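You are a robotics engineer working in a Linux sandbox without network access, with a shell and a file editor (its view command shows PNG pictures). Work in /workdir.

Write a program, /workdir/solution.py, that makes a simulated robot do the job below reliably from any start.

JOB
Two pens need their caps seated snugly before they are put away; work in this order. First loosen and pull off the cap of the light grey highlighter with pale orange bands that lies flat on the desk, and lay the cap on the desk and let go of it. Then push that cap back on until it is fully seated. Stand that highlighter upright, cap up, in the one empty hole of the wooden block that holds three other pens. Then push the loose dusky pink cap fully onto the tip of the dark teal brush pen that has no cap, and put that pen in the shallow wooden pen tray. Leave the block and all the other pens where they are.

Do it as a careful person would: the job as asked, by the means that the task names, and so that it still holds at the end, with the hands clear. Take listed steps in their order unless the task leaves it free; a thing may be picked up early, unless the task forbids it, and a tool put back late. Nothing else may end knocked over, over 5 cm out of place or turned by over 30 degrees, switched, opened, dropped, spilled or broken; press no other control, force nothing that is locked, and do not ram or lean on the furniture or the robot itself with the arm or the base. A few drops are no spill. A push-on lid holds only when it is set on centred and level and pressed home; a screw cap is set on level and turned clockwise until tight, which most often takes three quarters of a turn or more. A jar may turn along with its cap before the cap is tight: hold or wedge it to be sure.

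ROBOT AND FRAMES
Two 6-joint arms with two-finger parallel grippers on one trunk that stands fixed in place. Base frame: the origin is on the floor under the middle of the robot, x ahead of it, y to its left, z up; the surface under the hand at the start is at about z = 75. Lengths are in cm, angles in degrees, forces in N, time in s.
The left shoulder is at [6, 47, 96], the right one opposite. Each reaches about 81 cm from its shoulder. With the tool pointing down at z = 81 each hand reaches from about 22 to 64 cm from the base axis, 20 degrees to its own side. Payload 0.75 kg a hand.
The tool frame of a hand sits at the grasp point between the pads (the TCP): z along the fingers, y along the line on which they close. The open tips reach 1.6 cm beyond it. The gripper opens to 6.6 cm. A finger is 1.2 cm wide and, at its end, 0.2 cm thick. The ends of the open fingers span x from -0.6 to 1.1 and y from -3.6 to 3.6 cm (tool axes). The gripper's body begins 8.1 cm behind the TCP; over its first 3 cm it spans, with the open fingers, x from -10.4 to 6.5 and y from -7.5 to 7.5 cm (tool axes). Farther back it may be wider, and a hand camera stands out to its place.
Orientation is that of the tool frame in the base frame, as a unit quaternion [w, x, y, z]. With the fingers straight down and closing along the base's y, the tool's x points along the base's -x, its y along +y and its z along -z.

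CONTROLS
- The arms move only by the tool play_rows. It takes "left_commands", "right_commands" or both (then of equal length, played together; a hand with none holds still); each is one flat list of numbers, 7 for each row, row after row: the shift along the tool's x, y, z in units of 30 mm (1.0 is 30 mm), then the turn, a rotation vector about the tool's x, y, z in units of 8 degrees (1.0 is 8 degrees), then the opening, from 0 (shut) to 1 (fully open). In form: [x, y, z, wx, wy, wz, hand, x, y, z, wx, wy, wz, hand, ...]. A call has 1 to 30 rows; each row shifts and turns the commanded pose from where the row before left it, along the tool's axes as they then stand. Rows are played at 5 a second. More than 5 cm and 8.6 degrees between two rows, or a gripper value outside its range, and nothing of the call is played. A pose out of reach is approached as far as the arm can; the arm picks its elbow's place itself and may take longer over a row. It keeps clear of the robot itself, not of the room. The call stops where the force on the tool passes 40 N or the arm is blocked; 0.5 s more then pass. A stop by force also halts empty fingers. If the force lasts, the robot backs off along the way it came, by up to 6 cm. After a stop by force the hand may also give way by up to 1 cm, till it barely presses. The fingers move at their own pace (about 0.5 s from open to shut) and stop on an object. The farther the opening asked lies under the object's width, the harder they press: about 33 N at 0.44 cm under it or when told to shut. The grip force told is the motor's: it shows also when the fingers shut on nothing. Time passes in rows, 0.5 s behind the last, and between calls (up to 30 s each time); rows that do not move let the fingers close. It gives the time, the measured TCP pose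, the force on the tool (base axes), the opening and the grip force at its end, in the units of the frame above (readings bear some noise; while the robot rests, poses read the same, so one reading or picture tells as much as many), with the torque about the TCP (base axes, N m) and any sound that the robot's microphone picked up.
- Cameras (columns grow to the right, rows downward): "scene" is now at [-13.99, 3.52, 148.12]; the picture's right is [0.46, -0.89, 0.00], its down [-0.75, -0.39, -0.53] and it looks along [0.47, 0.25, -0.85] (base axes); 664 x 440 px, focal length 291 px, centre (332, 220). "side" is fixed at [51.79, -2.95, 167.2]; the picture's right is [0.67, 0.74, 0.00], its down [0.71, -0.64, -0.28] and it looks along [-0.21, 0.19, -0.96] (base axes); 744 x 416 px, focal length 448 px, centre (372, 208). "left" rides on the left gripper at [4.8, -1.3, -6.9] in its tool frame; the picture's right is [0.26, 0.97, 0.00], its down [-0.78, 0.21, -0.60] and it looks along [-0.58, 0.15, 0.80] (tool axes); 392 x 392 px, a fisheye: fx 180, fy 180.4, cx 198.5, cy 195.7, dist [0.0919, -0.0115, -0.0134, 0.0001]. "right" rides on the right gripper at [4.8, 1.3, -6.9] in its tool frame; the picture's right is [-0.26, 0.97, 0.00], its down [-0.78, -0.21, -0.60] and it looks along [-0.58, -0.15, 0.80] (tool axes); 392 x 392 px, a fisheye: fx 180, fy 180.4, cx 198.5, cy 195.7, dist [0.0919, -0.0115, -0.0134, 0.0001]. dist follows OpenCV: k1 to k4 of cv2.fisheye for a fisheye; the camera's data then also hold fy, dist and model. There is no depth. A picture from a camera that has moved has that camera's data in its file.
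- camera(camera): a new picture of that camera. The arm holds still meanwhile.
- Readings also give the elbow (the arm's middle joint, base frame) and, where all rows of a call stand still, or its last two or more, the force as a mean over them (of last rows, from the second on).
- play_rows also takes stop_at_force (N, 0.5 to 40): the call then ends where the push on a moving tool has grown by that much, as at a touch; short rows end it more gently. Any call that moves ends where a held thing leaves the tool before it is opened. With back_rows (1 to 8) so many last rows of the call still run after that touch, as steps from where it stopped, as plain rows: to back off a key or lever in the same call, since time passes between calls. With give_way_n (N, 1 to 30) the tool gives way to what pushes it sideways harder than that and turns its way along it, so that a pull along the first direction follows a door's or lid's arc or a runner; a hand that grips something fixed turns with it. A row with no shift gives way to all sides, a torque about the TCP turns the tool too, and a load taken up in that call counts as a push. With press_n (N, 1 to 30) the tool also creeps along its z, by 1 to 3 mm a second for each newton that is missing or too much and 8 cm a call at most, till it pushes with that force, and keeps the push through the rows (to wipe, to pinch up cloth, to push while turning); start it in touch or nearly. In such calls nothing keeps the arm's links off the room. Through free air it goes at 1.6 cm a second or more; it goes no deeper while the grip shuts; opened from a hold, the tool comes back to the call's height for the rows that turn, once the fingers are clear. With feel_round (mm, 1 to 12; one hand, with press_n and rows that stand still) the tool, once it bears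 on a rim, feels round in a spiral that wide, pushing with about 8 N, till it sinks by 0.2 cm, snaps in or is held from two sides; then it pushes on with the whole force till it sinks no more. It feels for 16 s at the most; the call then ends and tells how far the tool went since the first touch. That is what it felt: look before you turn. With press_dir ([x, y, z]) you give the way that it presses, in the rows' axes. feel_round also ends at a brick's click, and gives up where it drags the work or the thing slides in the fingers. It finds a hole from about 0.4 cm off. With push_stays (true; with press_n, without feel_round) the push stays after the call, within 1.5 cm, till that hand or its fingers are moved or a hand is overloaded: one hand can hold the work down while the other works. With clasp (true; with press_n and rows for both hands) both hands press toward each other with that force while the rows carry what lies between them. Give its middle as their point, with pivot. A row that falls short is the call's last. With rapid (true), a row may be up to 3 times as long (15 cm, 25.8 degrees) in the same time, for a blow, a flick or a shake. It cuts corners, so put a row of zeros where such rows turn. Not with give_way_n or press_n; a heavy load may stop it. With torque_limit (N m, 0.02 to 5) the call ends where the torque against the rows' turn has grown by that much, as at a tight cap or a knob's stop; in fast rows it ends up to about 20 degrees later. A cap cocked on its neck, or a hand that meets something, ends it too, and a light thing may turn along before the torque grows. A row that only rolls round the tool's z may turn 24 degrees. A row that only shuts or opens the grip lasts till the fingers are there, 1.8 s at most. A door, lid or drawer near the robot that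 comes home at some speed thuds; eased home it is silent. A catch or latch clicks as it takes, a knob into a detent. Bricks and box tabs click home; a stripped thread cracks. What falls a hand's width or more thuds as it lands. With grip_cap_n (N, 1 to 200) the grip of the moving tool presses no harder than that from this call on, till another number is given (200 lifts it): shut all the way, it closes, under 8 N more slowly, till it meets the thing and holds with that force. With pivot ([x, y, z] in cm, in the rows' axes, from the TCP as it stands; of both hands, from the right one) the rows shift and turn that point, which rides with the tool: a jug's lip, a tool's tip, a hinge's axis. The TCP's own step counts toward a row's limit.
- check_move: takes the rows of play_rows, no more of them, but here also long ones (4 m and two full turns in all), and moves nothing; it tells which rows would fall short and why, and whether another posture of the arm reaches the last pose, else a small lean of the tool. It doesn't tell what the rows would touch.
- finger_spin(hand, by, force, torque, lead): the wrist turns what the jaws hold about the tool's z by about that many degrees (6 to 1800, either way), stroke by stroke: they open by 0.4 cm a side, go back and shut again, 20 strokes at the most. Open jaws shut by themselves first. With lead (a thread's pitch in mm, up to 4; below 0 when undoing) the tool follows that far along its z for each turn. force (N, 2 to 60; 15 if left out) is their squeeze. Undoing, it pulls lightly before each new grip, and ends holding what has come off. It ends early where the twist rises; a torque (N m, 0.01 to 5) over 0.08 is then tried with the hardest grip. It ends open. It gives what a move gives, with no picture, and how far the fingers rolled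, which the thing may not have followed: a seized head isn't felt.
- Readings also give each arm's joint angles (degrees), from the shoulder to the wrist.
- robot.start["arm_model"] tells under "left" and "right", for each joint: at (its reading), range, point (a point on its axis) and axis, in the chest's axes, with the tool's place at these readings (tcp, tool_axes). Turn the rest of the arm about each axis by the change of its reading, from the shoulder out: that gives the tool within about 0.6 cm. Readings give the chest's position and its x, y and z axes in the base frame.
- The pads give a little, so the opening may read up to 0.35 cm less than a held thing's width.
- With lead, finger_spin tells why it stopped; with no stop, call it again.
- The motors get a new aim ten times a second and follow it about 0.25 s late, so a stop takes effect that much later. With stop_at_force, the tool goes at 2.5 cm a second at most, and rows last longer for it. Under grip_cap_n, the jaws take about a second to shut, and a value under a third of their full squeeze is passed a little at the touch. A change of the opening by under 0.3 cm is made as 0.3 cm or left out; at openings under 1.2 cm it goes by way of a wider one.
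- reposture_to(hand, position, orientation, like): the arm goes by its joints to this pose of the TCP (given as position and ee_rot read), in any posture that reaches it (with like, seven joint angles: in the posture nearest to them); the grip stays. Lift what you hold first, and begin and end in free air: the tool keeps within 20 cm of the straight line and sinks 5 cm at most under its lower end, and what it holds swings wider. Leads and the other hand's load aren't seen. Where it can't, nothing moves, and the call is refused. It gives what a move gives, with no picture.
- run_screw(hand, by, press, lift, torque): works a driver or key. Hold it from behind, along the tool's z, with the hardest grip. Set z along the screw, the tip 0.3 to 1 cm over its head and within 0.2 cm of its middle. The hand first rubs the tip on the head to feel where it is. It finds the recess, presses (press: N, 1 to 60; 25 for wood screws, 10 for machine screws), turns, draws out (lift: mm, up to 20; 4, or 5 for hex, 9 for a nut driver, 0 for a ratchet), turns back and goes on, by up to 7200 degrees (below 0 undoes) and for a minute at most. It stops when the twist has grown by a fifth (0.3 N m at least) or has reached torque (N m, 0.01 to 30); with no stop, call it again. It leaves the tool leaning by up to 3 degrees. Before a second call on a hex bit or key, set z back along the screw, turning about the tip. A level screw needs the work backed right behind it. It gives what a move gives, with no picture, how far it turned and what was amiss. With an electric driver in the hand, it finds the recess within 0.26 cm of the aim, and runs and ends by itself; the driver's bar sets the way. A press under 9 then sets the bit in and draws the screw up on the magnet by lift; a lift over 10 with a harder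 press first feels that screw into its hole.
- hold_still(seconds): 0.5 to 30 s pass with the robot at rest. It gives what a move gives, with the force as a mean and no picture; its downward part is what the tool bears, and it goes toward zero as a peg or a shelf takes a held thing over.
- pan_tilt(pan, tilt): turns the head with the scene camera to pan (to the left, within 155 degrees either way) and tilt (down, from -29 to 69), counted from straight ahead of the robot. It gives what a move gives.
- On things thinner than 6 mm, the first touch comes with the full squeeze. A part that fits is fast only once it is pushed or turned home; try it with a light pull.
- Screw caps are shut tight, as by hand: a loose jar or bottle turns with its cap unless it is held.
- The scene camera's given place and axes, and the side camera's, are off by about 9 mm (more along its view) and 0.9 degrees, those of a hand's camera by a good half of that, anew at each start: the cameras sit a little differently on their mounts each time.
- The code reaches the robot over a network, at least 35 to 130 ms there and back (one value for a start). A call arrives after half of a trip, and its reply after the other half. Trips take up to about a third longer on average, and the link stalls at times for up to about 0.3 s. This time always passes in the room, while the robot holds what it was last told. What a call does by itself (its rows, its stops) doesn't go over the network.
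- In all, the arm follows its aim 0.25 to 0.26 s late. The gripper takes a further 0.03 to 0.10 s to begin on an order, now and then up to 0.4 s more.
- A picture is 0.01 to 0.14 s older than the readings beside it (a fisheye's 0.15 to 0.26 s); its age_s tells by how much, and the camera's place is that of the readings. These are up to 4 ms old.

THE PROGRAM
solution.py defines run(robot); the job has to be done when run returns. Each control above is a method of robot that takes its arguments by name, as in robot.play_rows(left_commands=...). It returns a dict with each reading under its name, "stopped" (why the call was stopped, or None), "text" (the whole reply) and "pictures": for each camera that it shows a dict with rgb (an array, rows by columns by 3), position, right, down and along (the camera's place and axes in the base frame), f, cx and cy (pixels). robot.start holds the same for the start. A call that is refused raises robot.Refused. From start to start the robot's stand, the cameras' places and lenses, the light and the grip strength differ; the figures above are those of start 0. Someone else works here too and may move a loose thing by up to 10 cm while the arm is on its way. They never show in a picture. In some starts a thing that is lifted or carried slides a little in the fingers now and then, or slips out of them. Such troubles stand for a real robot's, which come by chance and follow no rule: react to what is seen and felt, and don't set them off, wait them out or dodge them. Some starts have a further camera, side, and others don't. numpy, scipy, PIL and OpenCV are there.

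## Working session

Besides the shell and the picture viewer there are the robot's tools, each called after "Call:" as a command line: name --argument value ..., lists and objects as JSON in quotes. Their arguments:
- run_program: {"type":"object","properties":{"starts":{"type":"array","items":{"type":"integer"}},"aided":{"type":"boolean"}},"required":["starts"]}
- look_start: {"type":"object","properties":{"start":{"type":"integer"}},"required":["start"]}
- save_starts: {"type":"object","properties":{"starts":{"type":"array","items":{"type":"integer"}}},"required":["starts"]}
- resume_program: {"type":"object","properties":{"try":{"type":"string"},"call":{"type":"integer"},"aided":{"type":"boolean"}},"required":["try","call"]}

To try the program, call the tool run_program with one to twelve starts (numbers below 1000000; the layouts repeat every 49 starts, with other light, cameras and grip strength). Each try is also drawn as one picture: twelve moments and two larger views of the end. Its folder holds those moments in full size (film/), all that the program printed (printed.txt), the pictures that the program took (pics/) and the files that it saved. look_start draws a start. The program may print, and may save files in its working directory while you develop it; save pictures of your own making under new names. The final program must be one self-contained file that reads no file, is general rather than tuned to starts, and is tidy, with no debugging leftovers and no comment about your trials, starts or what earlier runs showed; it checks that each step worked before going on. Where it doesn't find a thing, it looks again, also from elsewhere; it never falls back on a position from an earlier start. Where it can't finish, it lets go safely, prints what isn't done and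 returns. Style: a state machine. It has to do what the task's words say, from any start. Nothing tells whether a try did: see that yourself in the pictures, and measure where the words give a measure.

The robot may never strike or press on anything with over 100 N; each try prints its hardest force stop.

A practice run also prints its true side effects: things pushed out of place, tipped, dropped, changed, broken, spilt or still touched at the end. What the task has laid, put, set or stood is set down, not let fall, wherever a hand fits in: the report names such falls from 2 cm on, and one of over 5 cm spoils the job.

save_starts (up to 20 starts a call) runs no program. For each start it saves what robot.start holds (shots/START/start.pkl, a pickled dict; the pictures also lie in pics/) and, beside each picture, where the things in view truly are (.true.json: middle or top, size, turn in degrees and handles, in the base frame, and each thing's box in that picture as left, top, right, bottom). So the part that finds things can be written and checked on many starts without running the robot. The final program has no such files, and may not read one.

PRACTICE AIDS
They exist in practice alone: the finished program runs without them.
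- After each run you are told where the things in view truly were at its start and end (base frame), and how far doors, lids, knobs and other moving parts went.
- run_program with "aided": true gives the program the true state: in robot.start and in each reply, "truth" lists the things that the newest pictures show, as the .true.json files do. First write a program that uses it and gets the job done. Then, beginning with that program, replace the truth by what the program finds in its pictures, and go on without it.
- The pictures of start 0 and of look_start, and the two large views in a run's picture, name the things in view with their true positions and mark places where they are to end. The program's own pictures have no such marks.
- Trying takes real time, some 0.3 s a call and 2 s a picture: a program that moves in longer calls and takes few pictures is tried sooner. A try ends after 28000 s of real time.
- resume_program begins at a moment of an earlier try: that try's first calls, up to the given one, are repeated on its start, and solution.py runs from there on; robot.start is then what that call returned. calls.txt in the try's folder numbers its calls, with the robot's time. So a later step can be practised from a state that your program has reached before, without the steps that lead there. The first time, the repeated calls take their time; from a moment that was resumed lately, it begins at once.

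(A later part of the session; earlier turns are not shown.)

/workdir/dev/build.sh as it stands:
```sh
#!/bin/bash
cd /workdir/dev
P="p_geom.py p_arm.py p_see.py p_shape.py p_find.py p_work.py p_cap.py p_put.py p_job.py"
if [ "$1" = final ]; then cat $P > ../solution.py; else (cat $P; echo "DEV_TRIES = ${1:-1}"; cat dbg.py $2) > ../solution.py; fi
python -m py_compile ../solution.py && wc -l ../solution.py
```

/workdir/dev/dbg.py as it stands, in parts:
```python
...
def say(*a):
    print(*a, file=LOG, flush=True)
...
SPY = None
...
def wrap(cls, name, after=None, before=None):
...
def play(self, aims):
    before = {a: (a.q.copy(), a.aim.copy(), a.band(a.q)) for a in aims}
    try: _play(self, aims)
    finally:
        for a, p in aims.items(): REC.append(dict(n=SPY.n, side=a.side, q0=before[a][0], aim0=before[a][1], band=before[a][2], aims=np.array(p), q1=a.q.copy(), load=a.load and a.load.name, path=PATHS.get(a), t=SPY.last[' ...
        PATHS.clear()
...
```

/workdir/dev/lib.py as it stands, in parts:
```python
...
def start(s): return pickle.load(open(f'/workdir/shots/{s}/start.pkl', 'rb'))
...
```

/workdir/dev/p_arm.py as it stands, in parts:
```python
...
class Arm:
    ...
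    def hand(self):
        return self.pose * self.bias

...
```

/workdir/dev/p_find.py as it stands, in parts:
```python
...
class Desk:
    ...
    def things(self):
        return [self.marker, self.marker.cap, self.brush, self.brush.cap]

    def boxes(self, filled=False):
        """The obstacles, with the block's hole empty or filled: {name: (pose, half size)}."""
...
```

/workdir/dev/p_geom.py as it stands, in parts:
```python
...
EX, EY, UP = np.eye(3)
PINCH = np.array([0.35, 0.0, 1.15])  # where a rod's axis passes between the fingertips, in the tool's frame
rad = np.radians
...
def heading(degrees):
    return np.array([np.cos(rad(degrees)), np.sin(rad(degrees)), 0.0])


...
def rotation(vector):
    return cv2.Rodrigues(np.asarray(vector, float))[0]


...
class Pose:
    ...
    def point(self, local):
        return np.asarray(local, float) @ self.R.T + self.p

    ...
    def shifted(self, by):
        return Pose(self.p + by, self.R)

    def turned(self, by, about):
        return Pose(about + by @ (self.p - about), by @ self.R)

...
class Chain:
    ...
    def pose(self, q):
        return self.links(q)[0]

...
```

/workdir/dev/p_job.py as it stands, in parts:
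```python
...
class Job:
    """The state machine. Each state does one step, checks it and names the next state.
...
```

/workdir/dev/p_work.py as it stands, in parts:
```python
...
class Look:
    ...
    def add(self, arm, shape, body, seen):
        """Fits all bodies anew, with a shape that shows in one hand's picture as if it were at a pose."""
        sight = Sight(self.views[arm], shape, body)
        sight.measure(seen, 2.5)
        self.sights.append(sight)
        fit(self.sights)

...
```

```bash
cd /workdir/dev; cp bak2/p_*.py .; ./build.sh 4; cd ../runs; for d in 01[5-9]_* 02[0-7]_*; do [ -f $d/log.txt ] && echo "$d $(for t in 'highlighter T' 'brush pen' 'pink cap'; do grep -m1 "recognised $t" $d/log.txt | sed -E 's/.*true//'; done | tr '\n' ' ')"; done | awk 'NF>8' | cut -c1-130 | head -60; grep -h -i -E "moved|someone|slid|slip" */printed.txt | grep -v "slides from" | sort | uniq -c | head
```

```text
1984 ../solution.py
016_start0  [54.2, -3.0, 75.6] y-90.0 t90  [54.1, 23.0, 75.5] y-90.0 t90  [35.6, 7.0, 75.6] y-90.0 t91 
017_start1  [54.2, -13.0, 75.6] y-90.0 t90  [54.0, 13.0, 75.5] y-90.0 t90  [35.6, -3.0, 75.6] y-90.0 t91 
017_start4  [54.2, -13.0, 75.6] y-90.0 t90  [54.0, 13.0, 75.5] y-90.0 t90  [35.6, -3.0, 75.6] y-90.0 t91 
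017_start5  [54.2, -8.0, 75.6] y-90.0 t90  [54.1, 18.0, 75.5] y-90.0 t90  [35.6, 2.0, 75.6] y-90.0 t91 
018_start11  [54.2, -8.0, 75.6] y-90.0 t90  [54.0, 18.0, 75.5] y-90.0 t90  [35.6, 2.0, 75.6] y-90.0 t91 
018_start6  [54.2, -3.0, 75.6] y-90.0 t90  [54.1, 23.0, 75.5] y-90.0 t90  [35.6, 7.0, 75.6] y-90.0 t91 
018_start7  [54.2, -13.0, 75.6] y-90.0 t90  [54.0, 13.0, 75.5] y-90.0 t90  [35.6, -3.0, 75.6] y-90.0 t91 
019_start20  [54.2, -8.0, 75.6] y-90.0 t90  [54.0, 18.0, 75.5] y-90.0 t90  [35.6, 2.0, 75.6] y-90.0 t91 
019_start52345  [54.2, -13.0, 75.6] y-90.0 t90  [54.0, 13.0, 75.5] y-90.0 t90  [35.6, -3.0, 75.6] y-90.0 t91 
019_start8  [54.2, -8.0, 75.6] y-90.0 t90  [54.0, 18.0, 75.5] y-90.0 t90  [35.6, 2.0, 75.6] y-90.0 t91 
019_start9  [54.2, -3.0, 75.6] y-90.0 t90  [54.1, 23.0, 75.5] y-90.0 t90  [35.6, 7.0, 75.6] y-90.0 t91 
022_start10  [54.2, -13.0, 75.6] y-90.0 t90  [54.0, 13.0, 75.5] y-90.0 t90  [35.6, -3.0, 75.6] y-90.0 t91 
022_start1037  [54.2, -8.0, 75.6] y-90.0 t90  [54.0, 18.0, 75.5] y-90.0 t90  [35.6, 2.0, 75.6] y-90.0 t91 
022_start12  [54.2, -3.0, 75.6] y-90.0 t90  [54.1, 23.0, 75.5] y-90.0 t90  [35.6, 7.0, 75.6] y-90.0 t91 
022_start13  [54.2, -13.0, 75.6] y-90.0 t90  [54.0, 13.0, 75.5] y-90.0 t90  [35.6, -3.0, 75.6] y-90.0 t91 
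022_start777  [54.2, -8.0, 75.6] y-90.0 t90  [54.1, 18.0, 75.5] y-90.0 t90  [35.6, 2.0, 75.6] y-90.0 t91 
022_start8  [54.2, -8.0, 75.6] y-90.0 t90  [54.0, 18.0, 75.5] y-90.0 t90  [35.6, 2.0, 75.6] y-90.0 t91 
023_start14  [54.2, -8.0, 75.6] y-90.0 t90  [54.1, 18.0, 75.5] y-90.0 t90  [35.6, 2.0, 75.6] y-90.0 t91 
023_start15  [54.2, -3.0, 75.6] y-90.0 t90  [54.0, 23.0, 75.5] y-90.0 t90  [35.6, 7.0, 75.6] y-90.0 t91 
023_start17  [54.2, -8.0, 75.6] y-90.0 t90  [54.0, 18.0, 75.5] y-90.0 t90  [35.6, 2.0, 75.6] y-90.0 t91 
023_start19  [54.2, -13.0, 75.6] y-90.0 t90  [54.0, 13.0, 75.5] y-90.0 t90  [35.6, -3.0, 75.6] y-90.0 t91 
023_start21  [54.2, -3.0, 75.6] y-90.0 t90  [54.1, 23.0, 75.5] y-90.0 t90  [35.6, 7.0, 75.6] y-90.0 t91 
023_start22  [54.2, -13.0, 75.6] y-90.0 t90  [54.0, 13.0, 75.5] y-90.0 t90  [35.6, -3.0, 75.6] y-90.0 t91 
023_start23  [54.2, -8.0, 75.6] y-90.0 t90  [54.0, 18.0, 75.5] y-90.0 t90  [35.6, 2.0, 75.6] y-90.0 t91 
023_start24  [54.2, -3.0, 75.6] y-90.0 t90  [54.0, 23.0, 75.5] y-90.0 t90  [35.6, 7.0, 75.6] y-90.0 t91 
024_start14  [54.2, -8.0, 75.6] y-90.0 t90  [54.1, 18.0, 75.5] y-90.0 t90  [35.6, 2.0, 75.6] y-90.0 t91 
024_start23  [54.2, -8.0, 75.6] y-90.0 t90  [54.0, 18.0, 75.5] y-90.0 t90  [35.6, 2.0, 75.6] y-90.0 t91 
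024_start24  [54.2, -3.0, 75.6] y-90.0 t90  [54.0, 23.0, 75.5] y-90.0 t90  [35.6, 7.0, 75.6] y-90.0 t91 
024_start25  [54.2, -13.0, 75.6] y-90.0 t90  [54.0, 13.0, 75.5] y-90.0 t90  [35.6, -3.0, 75.6] y-90.0 t91 
024_start26  [54.2, -8.0, 75.6] y-90.0 t90  [54.0, 18.0, 75.5] y-90.0 t90  [35.6, 2.0, 75.6] y-90.0 t91 
024_start27  [54.2, -13.0, 75.6] y-90.0 t90  [54.0, 13.0, 75.5] y-90.0 t90  [35.6, -3.0, 75.6] y-90.0 t91 
027_start14  [54.2, -8.0, 75.6] y-90.0 t90  [54.1, 18.0, 75.5] y-90.0 t90  [35.6, 2.0, 75.6] y-90.0 t91 
027_start23  [54.2, -8.0, 75.6] y-90.0 t90  [54.0, 18.0, 75.5] y-90.0 t90  [35.6, 2.0, 75.6] y-90.0 t91 
027_start26  [54.2, -8.0, 75.6] y-90.0 t90  [54.0, 18.0, 75.5] y-90.0 t90  [35.6, 2.0, 75.6] y-90.0 t91 
027_start27  [54.2, -13.0, 75.6] y-90.0 t90  [54.0, 13.0, 75.5] y-90.0 t90  [35.6, -3.0, 75.6] y-90.0 t91 
027_start28  [54.2, -8.0, 75.6] y-90.0 t90  [54.1, 18.0, 75.5] y-90.0 t90  [35.6, 2.0, 75.6] y-90.0 t91 
027_start30  [54.2, -8.0, 75.6] y-90.0 t90  [54.1, 18.0, 75.5] y-90.0 t90  [35.6, 2.0, 75.6] y-90.0 t91 
      2 cap_brush: the pink cap slipped out of the fingers
      1 {'stopped': None, 'text': 'every row is in reach', 'every row is in reach': '', 'truth': [{'name': 'apricot highlighter', 'centre': [54.2, -3.0, 75.6], 'size': [1.1, 1.1, 12.4], 'yaw': -90.0, 'tilt': 90, 'foot_top_z': [75.0, 76.1]}, {'name': "marker stand's hole", 'top': [52.0, 4.1, 75.4], 'size': [1.4, 1.4], 'yaw': -90.0}, {'name': 'rose brush pen', 'centre': [54.1, 23.0, 75.5], 'size': [1.0, 1.0, 17.9], 'yaw': -90.0, 'tilt': 90, 'foot_top_z': [75.0, 76.0]}, {'name': 'pen tray', 'top': [33.0, 26.0, 75.5], 'size': [24.0, 19.8], 'yaw': -90.0}, {'name': 'blush highlighter cap', 'centre': [51.9, 6.7, 87.2], 'size': [1.4, 1.1, 3.6], 'yaw': 0.0, 'tilt': 0, 'foot_top_z': [85.4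, 89.0]}, {'name': 'sepia fineliner cap', 'centre': [51.9, 9.3, 87.2], 'size': [1.4, 1.1, 3.6], 'yaw': 0.0, 'tilt': 0, 'foot_top_z': [85.4, 89.0]}, {'name': 'black fineliner cap', 'centre': [51.9, 11.9, 87.2], 'size': [1.4, 1.1, 3.6], 'yaw': 0.0, 'tilt': 0, 'foot_top_z': [85.4, 89.0]}, {'name': 'blush highlighter', 'centre': [52.0, 6.7, 81.6], 'size': [1.1, 1.1, 12.4], 'yaw': 0.0, 'tilt': 0, 'foot_top_z': [75.4, 87.8]}, {'name': 'sepia fineliner', 'centre': [52.0, 9.3, 81.6], 'size': [1.1, 1.1, 12.4], 'yaw': 0.0, 'tilt': 0, 'foot_top_z': [75.4, 87.8]}, {'name': 'black fineliner', 'centre': [52.0, 11.9, 81.6], 'size': [1.1, 1.1, 12.4], 'yaw': 0.0, 'tilt': 0, 'foot_top_z': [75.4, 87.8]}, {'name': "label printer's power key", 'centre': [56.6, -13.4, 78.8], 'handles': [[56.6, -13.4, 79.1]], 'moves': 'slides', 'axis': [0.0, 0.0, -1.0], 'now': -0.0, 'shut_open': [0.0, 0.2]}, {'name': 'print key', 'centre': [56.6, -18.2, 78.8], 'handles': [[56.6, -18.2, 79.1]], 'moves': 'slides', 'axis': [0.0, 0.0, -1.0], 'now': -0.0, 'shut_open': [0.0, 0.2]}, {'name': 'misspelt label', 'centre': [49.5, -14.0, 75.0], 'size': [4.4, 1.2, 0.0], 'yaw': -66.0, 'tilt': 0, 'foot_top_z': [75.0, 75.0]}, {'name': 'marker stand', 'centre': [52.0, 8.0, 77.9], 'size': [11.2, 4.6, 5.8], 'yaw': -90.0, 'tilt': 0, 'foot_top_z': [75.0, 80.8]}, {'name': 'label printer', 'centre': [61.0, -16.0, 76.8], 'size': [10.0, 12.5, 3.6], 'yaw': -90.0, 'tilt': 0, 'foot_top_z': [75.0, 78.6]}, {'name': 'rose pen cap', 'centre': [35.6, 7.0, 75.6], 'size': [1.4, 1.2, 4.8], 'yaw': -90.0, 'tilt': 91, 'foot_top_z': [75.0, 76.2]}], 'pictures': {}}
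```

```bash
cd /workdir/dev; ls ../shots | sort -n | tr '\n' ' '; python - <<'E'
import pickle
K={}
for n in range(2,10):
    s=pickle.load(open(f'../shots/{n}/start.pkl','rb')); K[tuple(round(float(x),1) for x in s['pictures']['scene']['position'])]=n
print(K)
open('x4.py','w').write('''
KEYS = %r
FAULTS = {2: ['move'], 3: ['drop uncap highlighter 1', "drop lay_cap highlighter's 1"], 4: ['drop recap highlighter 2', 'drop cap_brush brush 2'],
          5: ['drop stand highlighter 2', 'drop put_in_tray brush 1'], 6: ['holders'], 7: ["drop recap highlighter's 1", 'drop cap_brush pink 1'], 8: ['move'], 9: ['holders', 'drop stand highlighter 1']}
STATE = [None]; PLAN = []; MOVED = set(); COUNT = Counter()
for _n in list(Job.STEPS) + ['recover', 'clear', 'survey']:
    wrap(Job, _n, None, (lambda n: lambda s: STATE.__setitem__(0, n))(_n))
def _after_survey(job, r):
    rng = np.random.default_rng(int(abs(job.robot.start['pictures']['scene']['position'][0]) * 1000) + len(MOVED))
    if 'move' in PLAN:
        for t in job.desk.things():
            if t.pose is not None and t.name not in MOVED:
                MOVED.add(t.name); d = heading(rng.uniform(0, 360)) * rng.uniform(5, 10)
                t.pose = t.pose.turned(rotation(UP * rad(rng.uniform(-40, 40))), t.middle).shifted(d); say('  !! FAULT moved', t.name, d)
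    if 'holders' in PLAN:
        h = job.desk.block if 'block' not in MOVED else job.desk.tray
        if h.name not in MOVED:
            MOVED.add(h.name); d = heading(rng.uniform(0, 360)) * rng.uniform(4, 8)
            h.pose = h.pose.turned(rotation(UP * rad(rng.uniform(-15, 15))), h.pose.p).shifted(d); say('  !! FAULT moved', h.name, d); job.rig.boxes = job.desk.boxes()
wrap(Job, 'survey', _after_survey)
def _after_travel(rig, r, arm, *a):
    if arm.load:
        key = f'drop {STATE[0]} {arm.load.name.split()[0]}'; COUNT[key] += 1
        for f in list(PLAN):
            if f.startswith(key + ' ') and COUNT[key] >= min(int(f.split()[-1]), 2 if STATE[0] == 'stand' else 1):
                PLAN.remove(f); say('  !! FAULT', f, arm.hand.point(PINCH))
                SPY.play_rows(**{arm.side + '_commands': [0, 0, 0, 0, 0, 0, 0.35] * 4 + [0, 0, 0, 0, 0, 0, 0] * 4})
                rig.play({arm: [arm.aim]})
wrap(Rig, 'travel', _after_travel)
_run = run
def run(robot):
    PLAN.extend(FAULTS[KEYS[tuple(round(float(x), 1) for x in robot.start['pictures']['scene']['position'])]]); print(PLAN)
    _run(robot)
''' % K)
E
./build.sh 6 x4.py
```

```text
0 1 2 3 4 5 6 7 8 9 10 11 12 13 14 15 16 17 18 19 20 21 22 23 24 25 26 27 28 29 {(-12.2, 1.2, 149.3): 2, (-13.3, 3.3, 148.7): 3, (-13.7, -0.7, 147.6): 4, (-12.1, -0.1, 149.3): 5, (-13.5, 2.4, 148.1): 6, (-12.0, 2.0, 149.8): 7, (-12.9, 1.4, 148.5): 8, (-13.0, 0.4, 148.3): 9}
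2017 ../solution.py
```

Call:
run_program --starts '[2,3,4,5,6,7]' --aided true

```text
start 2: the program ran to its end; ended at 751 s after 375 calls; force stops 0; side effects: none; picture: runs/028_start2/film.png
truly, at the start (base frame, cm): apricot highlighter middle [54.2, -8.0, 75.6], turned -90.0 degrees; marker stand's hole top [52.0, -0.9, 75.4], turned -90.0 degrees; rose brush pen middle [54.0, 18.0, 75.5], turned -90.0 degrees; pen tray top [33.0, 21.0, 75.5], turned -90.0 degrees; cocoa brush pen middle [32.6, 23.4, 76.0], turned -90.0 degrees; mist brush pen middle [32.7, 21.3, 76.0], turned -90.0 degrees; sky brush pen middle [32.5, 25.4, 76.0], turned -90.0 degrees; plum brush pen middle [32.7, 27.5, 76.0], turned -90.0 degrees; brick brush pen middle [32.5, 19.3, 76.0], turned -90.0 degrees; blush highlighter cap middle [51.9, 1.7, 87.2], turned 0.0 degrees; cocoa pen cap middle [40.1, 23.4, 76.1], turned -90.0 degrees; sky pen cap middle [40.0, 25.4, 76.1], turned -90.0 degrees; mist pen cap middle [40.2, 21.3, 76.1], turned -90.0 degrees; coral brush pen middle [32.6, 29.5, 76.0], turned -90.0 degrees; pen tray middle [33.0, 21.0, 75.8], turned -90.0 degrees; brick pen cap middle [40.0, 19.3, 76.1], turned -90.0 degrees
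truly, at the end (base frame, cm): apricot highlighter middle [51.6, -0.9, 81.6], turned -18.0 degrees; marker stand's hole top [51.7, -0.9, 75.4], turned -92.0 degrees; rose brush pen middle [33.2, 13.1, 76.1], turned 106.0 degrees; pen tray top [33.0, 21.0, 75.5], turned -90.0 degrees; moss brush pen middle [32.5, 31.6, 76.0], turned -90.0 degrees; coral brush pen middle [32.6, 29.5, 76.0], turned -90.0 degrees; plum brush pen middle [32.7, 27.5, 76.0], turned -90.0 degrees; moss pen cap middle [40.0, 31.6, 76.1], turned -90.0 degrees; coral pen cap middle [40.1, 29.5, 76.1], turned -90.0 degrees; sky brush pen middle [32.5, 25.4, 76.0], turned -90.0 degrees; plum pen cap middle [40.2, 27.5, 76.1], turned -90.0 degrees; cocoa brush pen middle [32.6, 23.4, 76.0], turned -90.0 degrees; sky pen cap middle [40.0, 25.4, 76.1], turned -90.0 degrees; mist brush pen middle [32.7, 21.3, 76.0], turned -90.0 degrees; cocoa pen cap middle [40.1, 23.4, 76.1], turned -90.0 degrees; eraser middle [25.0, -23.0, 75.6], turned -90.0 degrees
truly, parts that move: print key slides from 0 (shut) to 2 (open) mm: -0 at the start, -0 to -0 on the way, -0 at the end; label printer's power key slides from 0 (shut) to 2 (open) mm: -0 at the start, -0 to -0 on the way, -0 at the end; cassette flap turns from 0 (shut) to 110 (open) degrees: -0 at the start, -0 to -0 on the way, -0 at the end
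['move']

start 3: the program ran to its end; ended at 917 s after 416 calls; force stops 0; side effects: none; picture: runs/028_start3/film.png
truly, at the start (base frame, cm): apricot highlighter middle [54.2, -3.0, 75.6], turned -90.0 degrees; marker stand's hole top [52.0, 4.1, 75.4], turned -90.0 degrees; rose brush pen middle [54.1, 23.0, 75.5], turned -90.0 degrees; pen tray top [33.0, 26.0, 75.5], turned -90.0 degrees; cocoa pen cap middle [40.1, 28.4, 76.1], turned -90.0 degrees; sky pen cap middle [40.0, 30.4, 76.1], turned -90.0 degrees; mist pen cap middle [40.2, 26.3, 76.1], turned -90.0 degrees; plum pen cap middle [40.2, 32.5, 76.1], turned -90.0 degrees; cocoa brush pen middle [32.6, 28.4, 76.0], turned -90.0 degrees; sky brush pen middle [32.5, 30.4, 76.0], turned -90.0 degrees; brick pen cap middle [40.0, 24.3, 76.1], turned -90.0 degrees; mist brush pen middle [32.7, 26.3, 76.0], turned -90.0 degrees; plum brush pen middle [32.7, 32.5, 76.0], turned -90.0 degrees; coral pen cap middle [40.1, 34.5, 76.1], turned -90.0 degrees; brick brush pen middle [32.5, 24.3, 76.0], turned -90.0 degrees; pen tray middle [33.0, 26.0, 75.8], turned -90.0 degrees
truly, at the end (base frame, cm): apricot highlighter middle [51.4, 4.0, 81.6], turned -43.0 degrees; marker stand's hole top [51.4, 4.0, 75.4], turned -93.0 degrees; rose brush pen middle [33.7, 18.6, 76.1], turned -110.0 degrees; pen tray top [33.0, 26.0, 75.5], turned -90.0 degrees; moss brush pen middle [32.5, 36.6, 76.0], turned -90.0 degrees; coral brush pen middle [32.6, 34.5, 76.0], turned -90.0 degrees; plum brush pen middle [32.7, 32.5, 76.0], turned -90.0 degrees; moss pen cap middle [40.0, 36.6, 76.1], turned -90.0 degrees; sky brush pen middle [32.5, 30.4, 76.0], turned -90.0 degrees; coral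 pen cap middle [40.1, 34.5, 76.1], turned -90.0 degrees; cocoa brush pen middle [32.6, 28.4, 76.0], turned -90.0 degrees; plum pen cap middle [40.2, 32.5, 76.1], turned -90.0 degrees; sky pen cap middle [40.0, 30.4, 76.1], turned -90.0 degrees; mist brush pen middle [32.7, 26.3, 76.0], turned -90.0 degrees; cocoa pen cap middle [40.1, 28.4, 76.1], turned -90.0 degrees; pen tray middle [33.0, 26.0, 75.8], turned -90.0 degrees
truly, parts that move: print key slides from 0 (shut) to 2 (open) mm: -0 at the start, -0 to -0 on the way, -0 at the end; label printer's power key slides from 0 (shut) to 2 (open) mm: -0 at the start, -0 to -0 on the way, -0 at the end; cassette flap turns from 0 (shut) to 110 (open) degrees: -0 at the start, -0 to -0 on the way, -0 at the end; binder clip lever turns from 0 (shut) to 68 (open) degrees: 31.4 at the start, 31.4 to 31.4 on the way, 31.4 at the end
['drop uncap highlighter 1', "drop lay_cap highlighter's 1"]
uncap: the highlighter slipped out of the fingers
lay_cap: the highlighter's cap slipped out of the fingers

start 4: the program ran to its end; ended at 1129 s after 560 calls; force stops 3, the hardest at 40 N; side effects: none; picture: runs/028_start4/film.png
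truly, at the start (base frame, cm): apricot highlighter middle [54.2, -13.0, 75.6], turned -90.0 degrees; marker stand's hole top [52.0, -5.9, 75.4], turned -90.0 degrees; rose brush pen middle [54.0, 13.0, 75.5], turned -90.0 degrees; pen tray top [33.0, 16.0, 75.5], turned -90.0 degrees; blush highlighter cap middle [51.9, -3.3, 87.2], turned 0.0 degrees; sepia fineliner cap middle [51.9, -0.7, 87.2], turned 0.0 degrees; brick brush pen middle [32.5, 14.3, 76.0], turned -90.0 degrees; mist brush pen middle [32.7, 16.3, 76.0], turned -90.0 degrees; cocoa brush pen middle [32.6, 18.4, 76.0], turned -90.0 degrees; black fineliner cap middle [51.9, 1.9, 87.2], turned 0.0 degrees; pen tray middle [33.0, 16.0, 75.8], turned -90.0 degrees; sky brush pen middle [32.5, 20.4, 76.0], turned -90.0 degrees; brick pen cap middle [40.0, 14.3, 76.1], turned -90.0 degrees; mist pen cap middle [40.2, 16.3, 76.1], turned -90.0 degrees; cocoa pen cap middle [40.1, 18.4, 76.1], turned -90.0 degrees; plum brush pen middle [32.7, 22.5, 76.0], turned -90.0 degrees
truly, at the end (base frame, cm): apricot highlighter middle [40.8, -17.6, 75.6], turned 180.0 degrees; marker stand's hole top [51.4, -4.6, 75.4], turned -96.0 degrees; rose brush pen middle [36.9, 42.2, 75.5], turned 56.0 degrees; pen tray top [33.0, 16.0, 75.5], turned -90.0 degrees; apricot highlighter cap middle [34.5, 35.1, 75.7], turned -98.0 degrees; eraser middle [25.0, -28.0, 75.6], turned -90.0 degrees; moss brush pen middle [32.5, 26.6, 76.0], turned -90.0 degrees; coral brush pen middle [32.6, 24.5, 76.0], turned -90.0 degrees; moss pen cap middle [40.0, 26.6, 76.1], turned -90.0 degrees; plum brush pen middle [32.7, 22.5, 76.0], turned -90.0 degrees; coral pen cap middle [40.1, 24.5, 76.1], turned -90.0 degrees; sky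 brush pen middle [32.5, 20.4, 76.0], turned -90.0 degrees; plum pen cap middle [40.2, 22.5, 76.1], turned -90.0 degrees; bookmark ribbon middle [51.9, 36.1, 75.1], its own corners [[55.2, 36.6, 75.6], [55.0, 37.4, 75.6], [48.6, 35.6, 75.0], [48.9, 34.8, 75.0]], 100% lying open; cocoa brush pen middle [32.6, 18.4, 76.0], turned -90.0 degrees; sky pen cap middle [40.0, 20.4, 76.1], turned -90.0 degrees
truly, parts that move: print key slides from 0 (shut) to 2 (open) mm: -0 at the start, -0 to -0 on the way, -0 at the end; label printer's power key slides from 0 (shut) to 2 (open) mm: -0 at the start, -0 to -0 on the way, -0 at the end; cassette flap turns from 0 (shut) to 110 (open) degrees: -0 at the start, -0 to -0 on the way, -0 at the end
['drop recap highlighter 2', 'drop cap_brush brush 2']
recap: the highlighter slipped out of the fingers
recap: the highlighter does not show where it should be
recap: a move ended early: stopped in row 10 (left hand): the force on the tool passed its limit at 40 N (the readings are from after the stop); the commanded pose is now the measured one
recap: a move ended early: stopped in row 9 (left hand): the force on the tool passed its limit at 40 N (the readings are from after the stop); the commanded pose is now the measured one
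recap: a move ended early: stopped in row 6 (left hand): the force on the tool passed its limit at 40 N (the readings are from after the stop); the commanded pose is now the measured one
recap: the highlighter does not show where it should be
Not done: push that cap back on; stand the highlighter in the block; push the pink cap onto the brush pen; put the brush pen in the tray; see that the highlighter still stands

start 5: the program ran to its end; ended at 566 s after 243 calls; force stops 0; side effects: none; picture: runs/028_start5/film.png
truly, at the start (base frame, cm): apricot highlighter middle [54.2, -8.0, 75.6], turned -90.0 degrees; marker stand's hole top [52.0, -0.9, 75.4], turned -90.0 degrees; rose brush pen middle [54.1, 18.0, 75.5], turned -90.0 degrees; pen tray top [33.0, 21.0, 75.5], turned -90.0 degrees; black fineliner cap middle [51.9, 6.9, 87.2], turned 0.0 degrees; sepia fineliner cap middle [51.9, 4.3, 87.2], turned 0.0 degrees; brick pen cap middle [40.0, 19.3, 76.1], turned -90.0 degrees; mist pen cap middle [40.2, 21.3, 76.1], turned -90.0 degrees; cocoa pen cap middle [40.1, 23.4, 76.1], turned -90.0 degrees; brick brush pen middle [32.5, 19.3, 76.0], turned -90.0 degrees; mist brush pen middle [32.7, 21.3, 76.0], turned -90.0 degrees; pen tray middle [33.0, 21.0, 75.8], turned -90.0 degrees; sky pen cap middle [40.0, 25.4, 76.1], turned -90.0 degrees; cocoa brush pen middle [32.6, 23.4, 76.0], turned -90.0 degrees; blush highlighter cap middle [51.9, 1.7, 87.2], turned 0.0 degrees; sky brush pen middle [32.5, 25.4, 76.0], turned -90.0 degrees
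truly, at the end (base frame, cm): apricot highlighter middle [50.2, -3.1, 81.2], turned -60.0 degrees; marker stand's hole top [52.0, -0.9, 75.4], turned -90.0 degrees; rose brush pen middle [54.1, 18.0, 75.5], turned -90.0 degrees; pen tray top [33.0, 21.0, 75.5], turned -90.0 degrees; moss brush pen middle [32.5, 31.6, 76.0], turned -90.0 degrees; coral brush pen middle [32.6, 29.5, 76.0], turned -90.0 degrees; moss pen cap middle [40.0, 31.6, 76.1], turned -90.0 degrees; plum brush pen middle [32.7, 27.5, 76.0], turned -90.0 degrees; coral pen cap middle [40.1, 29.5, 76.1], turned -90.0 degrees; sky brush pen middle [32.5, 25.4, 76.0], turned -90.0 degrees; plum pen cap middle [40.2, 27.5, 76.1], turned -90.0 degrees; cocoa brush pen middle [32.6, 23.4, 76.0], turned -90.0 degrees; sky pen cap middle [40.0, 25.4, 76.1], turned -90.0 degrees; eraser middle [25.0, -23.0, 75.6], turned -90.0 degrees; mist brush pen middle [32.7, 21.3, 76.0], turned -90.0 degrees; cocoa pen cap middle [40.1, 23.4, 76.1], turned -90.0 degrees
truly, parts that move: print key slides from 0 (shut) to 2 (open) mm: -0 at the start, -0 to -0 on the way, -0 at the end; label printer's power key slides from 0 (shut) to 2 (open) mm: -0 at the start, -0 to -0 on the way, -0 at the end; cassette flap turns from 0 (shut) to 110 (open) degrees: -0 at the start, -0 to -0 on the way, -0 at the end; shavings drawer slides from 0 (shut) to 50 (open) mm: 0 at the start, 0 to 0 on the way, 0 at the end
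['drop stand highlighter 2', 'drop put_in_tray brush 1']
stand: the highlighter slipped out of the fingers
inspect: the highlighter does not stand in the block
examine: the highlighter does not lie where it was seen
examine: the highlighter does not lie where it was seen
examine: the highlighter does not lie where it was seen
examine: the highlighter does not lie where it was seen
Not done: stand the highlighter in the block; push the pink cap onto the brush pen; put the brush pen in the tray; see that the highlighter still stands

start 6: the program ran to its end; ended at 842 s after 403 calls; force stops 0; side effects: none; picture: runs/028_start6/film.png
truly, at the start (base frame, cm): apricot highlighter middle [54.2, -3.0, 75.6], turned -90.0 degrees; marker stand's hole top [52.0, 4.1, 75.4], turned -90.0 degrees; rose brush pen middle [54.1, 23.0, 75.5], turned -90.0 degrees; pen tray top [33.0, 26.0, 75.5], turned -90.0 degrees; blush highlighter cap middle [51.9, 6.7, 87.2], turned 0.0 degrees; sepia fineliner cap middle [51.9, 9.3, 87.2], turned 0.0 degrees; black fineliner cap middle [51.9, 11.9, 87.2], turned 0.0 degrees; rose pen cap middle [35.6, 7.0, 75.6], turned -90.0 degrees; blush highlighter middle [52.0, 6.7, 81.6], turned 0.0 degrees; coral pen cap middle [40.1, 34.5, 76.1], turned -90.0 degrees; plum pen cap middle [40.2, 32.5, 76.1], turned -90.0 degrees; moss pen cap middle [40.0, 36.6, 76.1], turned -90.0 degrees; sepia fineliner middle [52.0, 9.3, 81.6], turned 0.0 degrees; sky pen cap middle [40.0, 30.4, 76.1], turned -90.0 degrees; cocoa pen cap middle [40.1, 28.4, 76.1], turned -90.0 degrees; mist pen cap middle [40.2, 26.3, 76.1], turned -90.0 degrees
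truly, at the end (base frame, cm): apricot highlighter middle [52.1, 4.1, 81.6], turned -11.0 degrees; marker stand's hole top [52.0, 4.2, 75.4], turned -90.0 degrees; rose brush pen middle [34.1, 11.0, 75.6], turned 100.0 degrees; pen tray top [33.0, 26.0, 75.5], turned -90.0 degrees; moss brush pen middle [32.5, 36.6, 76.0], turned -90.0 degrees; coral brush pen middle [32.6, 34.5, 76.0], turned -90.0 degrees; plum brush pen middle [32.7, 32.5, 76.0], turned -90.0 degrees; sky brush pen middle [32.5, 30.4, 76.0], turned -90.0 degrees; moss pen cap middle [40.0, 36.6, 76.1], turned -90.0 degrees; coral pen cap middle [40.1, 34.5, 76.1], turned -90.0 degrees; cocoa brush pen middle [32.6, 28.4, 76.0], turned -90.0 degrees; plum pen cap middle [40.2, 32.5, 76.1], turned -90.0 degrees; sky pen cap middle [40.0, 30.4, 76.1], turned -90.0 degrees; mist brush pen middle [32.7, 26.3, 76.0], turned -90.0 degrees; cocoa pen cap middle [40.1, 28.4, 76.1], turned -90.0 degrees; pen tray middle [33.0, 26.0, 75.8], turned -90.0 degrees
truly, parts that move: print key slides from 0 (shut) to 2 (open) mm: -0 at the start, -0 to -0 on the way, -0 at the end; label printer's power key slides from 0 (shut) to 2 (open) mm: -0 at the start, -0 to -0 on the way, -0 at the end; cassette flap turns from 0 (shut) to 110 (open) degrees: -0 at the start, -0 to -0 on the way, -0 at the end
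['holders']
stand: the block does not show where it should be
put_in_tray: the brush pen lies on the tray's rim

start 7: the program ran to its end; ended at 1082 s after 520 calls; force stops 0; side effects: none; picture: runs/028_start7/film.png
truly, at the start (base frame, cm): apricot highlighter middle [54.2, -13.0, 75.6], turned -90.0 degrees; marker stand's hole top [52.0, -5.9, 75.4], turned -90.0 degrees; rose brush pen middle [54.0, 13.0, 75.5], turned -90.0 degrees; pen tray top [33.0, 16.0, 75.5], turned -90.0 degrees; blush highlighter cap middle [51.9, -3.3, 87.2], turned 0.0 degrees; sepia fineliner cap middle [51.9, -0.7, 87.2], turned 0.0 degrees; black fineliner cap middle [51.9, 1.9, 87.2], turned 0.0 degrees; rose pen cap middle [35.6, -3.0, 75.6], turned -90.0 degrees; blush highlighter middle [52.0, -3.3, 81.6], turned 0.0 degrees; sepia fineliner middle [52.0, -0.7, 81.6], turned 0.0 degrees; brick brush pen middle [32.5, 14.3, 76.0], turned -90.0 degrees; mist brush pen middle [32.7, 16.3, 76.0], turned -90.0 degrees; cocoa brush pen middle [32.6, 18.4, 76.0], turned -90.0 degrees; sky brush pen middle [32.5, 20.4, 76.0], turned -90.0 degrees; pen tray middle [33.0, 16.0, 75.8], turned -90.0 degrees; black fineliner middle [52.0, 1.9, 81.6], turned 0.0 degrees
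truly, at the end (base frame, cm): apricot highlighter middle [52.0, -6.0, 81.6], turned -8.0 degrees; marker stand's hole top [52.0, -5.9, 75.4], turned -90.0 degrees; rose brush pen middle [33.7, 8.5, 76.1], turned -70.0 degrees; pen tray top [33.0, 16.0, 75.5], turned -90.0 degrees; moss brush pen middle [32.5, 26.6, 76.0], turned -90.0 degrees; eraser middle [25.0, -28.0, 75.6], turned -90.0 degrees; coral brush pen middle [32.6, 24.5, 76.0], turned -90.0 degrees; moss pen cap middle [40.0, 26.6, 76.1], turned -90.0 degrees; plum brush pen middle [32.7, 22.5, 76.0], turned -90.0 degrees; coral pen cap middle [40.1, 24.5, 76.1], turned -90.0 degrees; sky brush pen middle [32.5, 20.4, 76.0], turned -90.0 degrees; plum pen cap middle [40.2, 22.5, 76.1], turned -90.0 degrees; bookmark ribbon middle [51.9, 36.1, 75.1], its own corners [[55.2, 36.6, 75.6], [55.0, 37.4, 75.6], [48.6, 35.6, 75.0], [48.9, 34.8, 75.0]], 100% lying open; cocoa brush pen middle [32.6, 18.4, 76.0], turned -90.0 degrees; sky pen cap middle [40.0, 20.4, 76.1], turned -90.0 degrees; cocoa pen cap middle [40.1, 18.4, 76.1], turned -90.0 degrees
truly, parts that move: print key slides from 0 (shut) to 2 (open) mm: -0 at the start, -0 to -0 on the way, -0 at the end; label printer's power key slides from 0 (shut) to 2 (open) mm: -0 at the start, -0 to -0 on the way, -0 at the end; cassette flap turns from 0 (shut) to 110 (open) degrees: -0 at the start, -0 to -0 on the way, -0 at the end
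["drop recap highlighter's 1", 'drop cap_brush pink 1']
recap: the highlighter's cap slipped out of the fingers
recap: the fingers missed the highlighter's cap
cap_brush: the pink cap slipped out of the fingers
```

```bash
cd /workdir/dev; ls; wc -l p_*.py; cat build.sh sm.sh; cat x4.py
```

```text
an1.py
an10.py
an11.py
an2.py
an3.py
an4.py
an5.py
an6.py
an7.py
an8.py
an9.py
bak1
bak2
base.py
build.sh
cmp.py
dbg.py
e1.py
e2.py
e3.py
e4.py
e5.py
e6.py
e7.py
ed.py
fing.pkl
fing.py
fing2.py
fing3.py
it.sh
kin.py
lib.py
mont.py
old_see.py
old_shape.py
p_arm.py
p_cap.py
p_find.py
p_geom.py
p_job.py
p_put.py
p_see.py
p_shape.py
p_work.py
rp.py
rp2.py
shifts.json
sm.sh
t1.py
t10.py
t11.py
t12.py
t13.py
t14.py
t15.py
t16.py
t2.out
t2.py
t3.py
t4.py
t5.py
t6.py
t7.py
t8.out
t8.py
t9.py
v1.py
v2.py
x1.py
x2.py
x3.py
x4.py
  295 p_arm.py
  171 p_cap.py
  219 p_find.py
  195 p_geom.py
  207 p_job.py
  173 p_put.py
  191 p_see.py
  127 p_shape.py
  287 p_work.py
 1865 total
#!/bin/bash
cd /workdir/dev
P="p_geom.py p_arm.py p_see.py p_shape.py p_find.py p_work.py p_cap.py p_put.py p_job.py"
if [ "$1" = final ]; then cat $P > ../solution.py; else (cat $P; echo "DEV_TRIES = ${1:-1}"; cat dbg.py $2) > ../solution.py; fi
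python -m py_compile ../solution.py && wc -l ../solution.py
#!/bin/bash
cd /workdir/runs; for d in $(ls -d $1*); do echo "#### $d"; grep -E "^==|TROUBLE|stands|inside|!!|Trace|Error${2:+|$2}" $d/log.txt | cut -c1-170 | awk '/^==/{printf "%s@%s ", $2, $4; n=1; next} /heard: (pop|snap).\]/{printf "%s ", substr($NF,1,4); n=1; next} {if(n)print ""; n=0; print}'; echo; done

KEYS = {(-12.2, 1.2, 149.3): 2, (-13.3, 3.3, 148.7): 3, (-13.7, -0.7, 147.6): 4, (-12.1, -0.1, 149.3): 5, (-13.5, 2.4, 148.1): 6, (-12.0, 2.0, 149.8): 7, (-12.9, 1.4, 148.5): 8, (-13.0, 0.4, 148.3): 9}
FAULTS = {2: ['move'], 3: ['drop uncap highlighter 1', "drop lay_cap highlighter's 1"], 4: ['drop recap highlighter 2', 'drop cap_brush brush 2'],
          5: ['drop stand highlighter 2', 'drop put_in_tray brush 1'], 6: ['holders'], 7: ["drop recap highlighter's 1", 'drop cap_brush pink 1'], 8: ['move'], 9: ['holders', 'drop stand highlighter 1']}
STATE = [None]; PLAN = []; MOVED = set(); COUNT = Counter()
for _n in list(Job.STEPS) + ['recover', 'clear', 'survey']:
    wrap(Job, _n, None, (lambda n: lambda s: STATE.__setitem__(0, n))(_n))
def _after_survey(job, r):
    rng = np.random.default_rng(int(abs(job.robot.start['pictures']['scene']['position'][0]) * 1000) + len(MOVED))
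    if 'move' in PLAN:
        for t in job.desk.things():
            if t.pose is not None and t.name not in MOVED:
                MOVED.add(t.name); d = heading(rng.uniform(0, 360)) * rng.uniform(5, 10)
                t.pose = t.pose.turned(rotation(UP * rad(rng.uniform(-40, 40))), t.middle).shifted(d); say('  !! FAULT moved', t.name, d)
    if 'holders' in PLAN:
        h = job.desk.block if 'block' not in MOVED else job.desk.tray
        if h.name not in MOVED:
            MOVED.add(h.name); d = heading(rng.uniform(0, 360)) * rng.uniform(4, 8)
            h.pose = h.pose.turned(rotation(UP * rad(rng.uniform(-15, 15))), h.pose.p).shifted(d); say('  !! FAULT moved', h.name, d); job.rig.boxes = job.desk.boxes()
wrap(Job, 'survey', _after_survey)
def _after_travel(rig, r, arm, *a):
    if arm.load:
        key = f'drop {STATE[0]} {arm.load.name.split()[0]}'; COUNT[key] += 1
        for f in list(PLAN):
            if f.startswith(key + ' ') and COUNT[key] >= min(int(f.split()[-1]), 2 if STATE[0] == 'stand' else 1):
                PLAN.remove(f); say('  !! FAULT', f, arm.hand.point(PINCH))
                SPY.play_rows(**{arm.side + '_commands': [0, 0, 0, 0, 0, 0, 0.35] * 4 + [0, 0, 0, 0, 0, 0, 0] * 4})
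                rig.play({arm: [arm.aim]})
wrap(Rig, 'travel', _after_travel)
_run = run
def run(robot):
    PLAN.extend(FAULTS[KEYS[tuple(round(float(x), 1) for x in robot.start['pictures']['scene']['position'])]]); print(PLAN)
    _run(robot)
```

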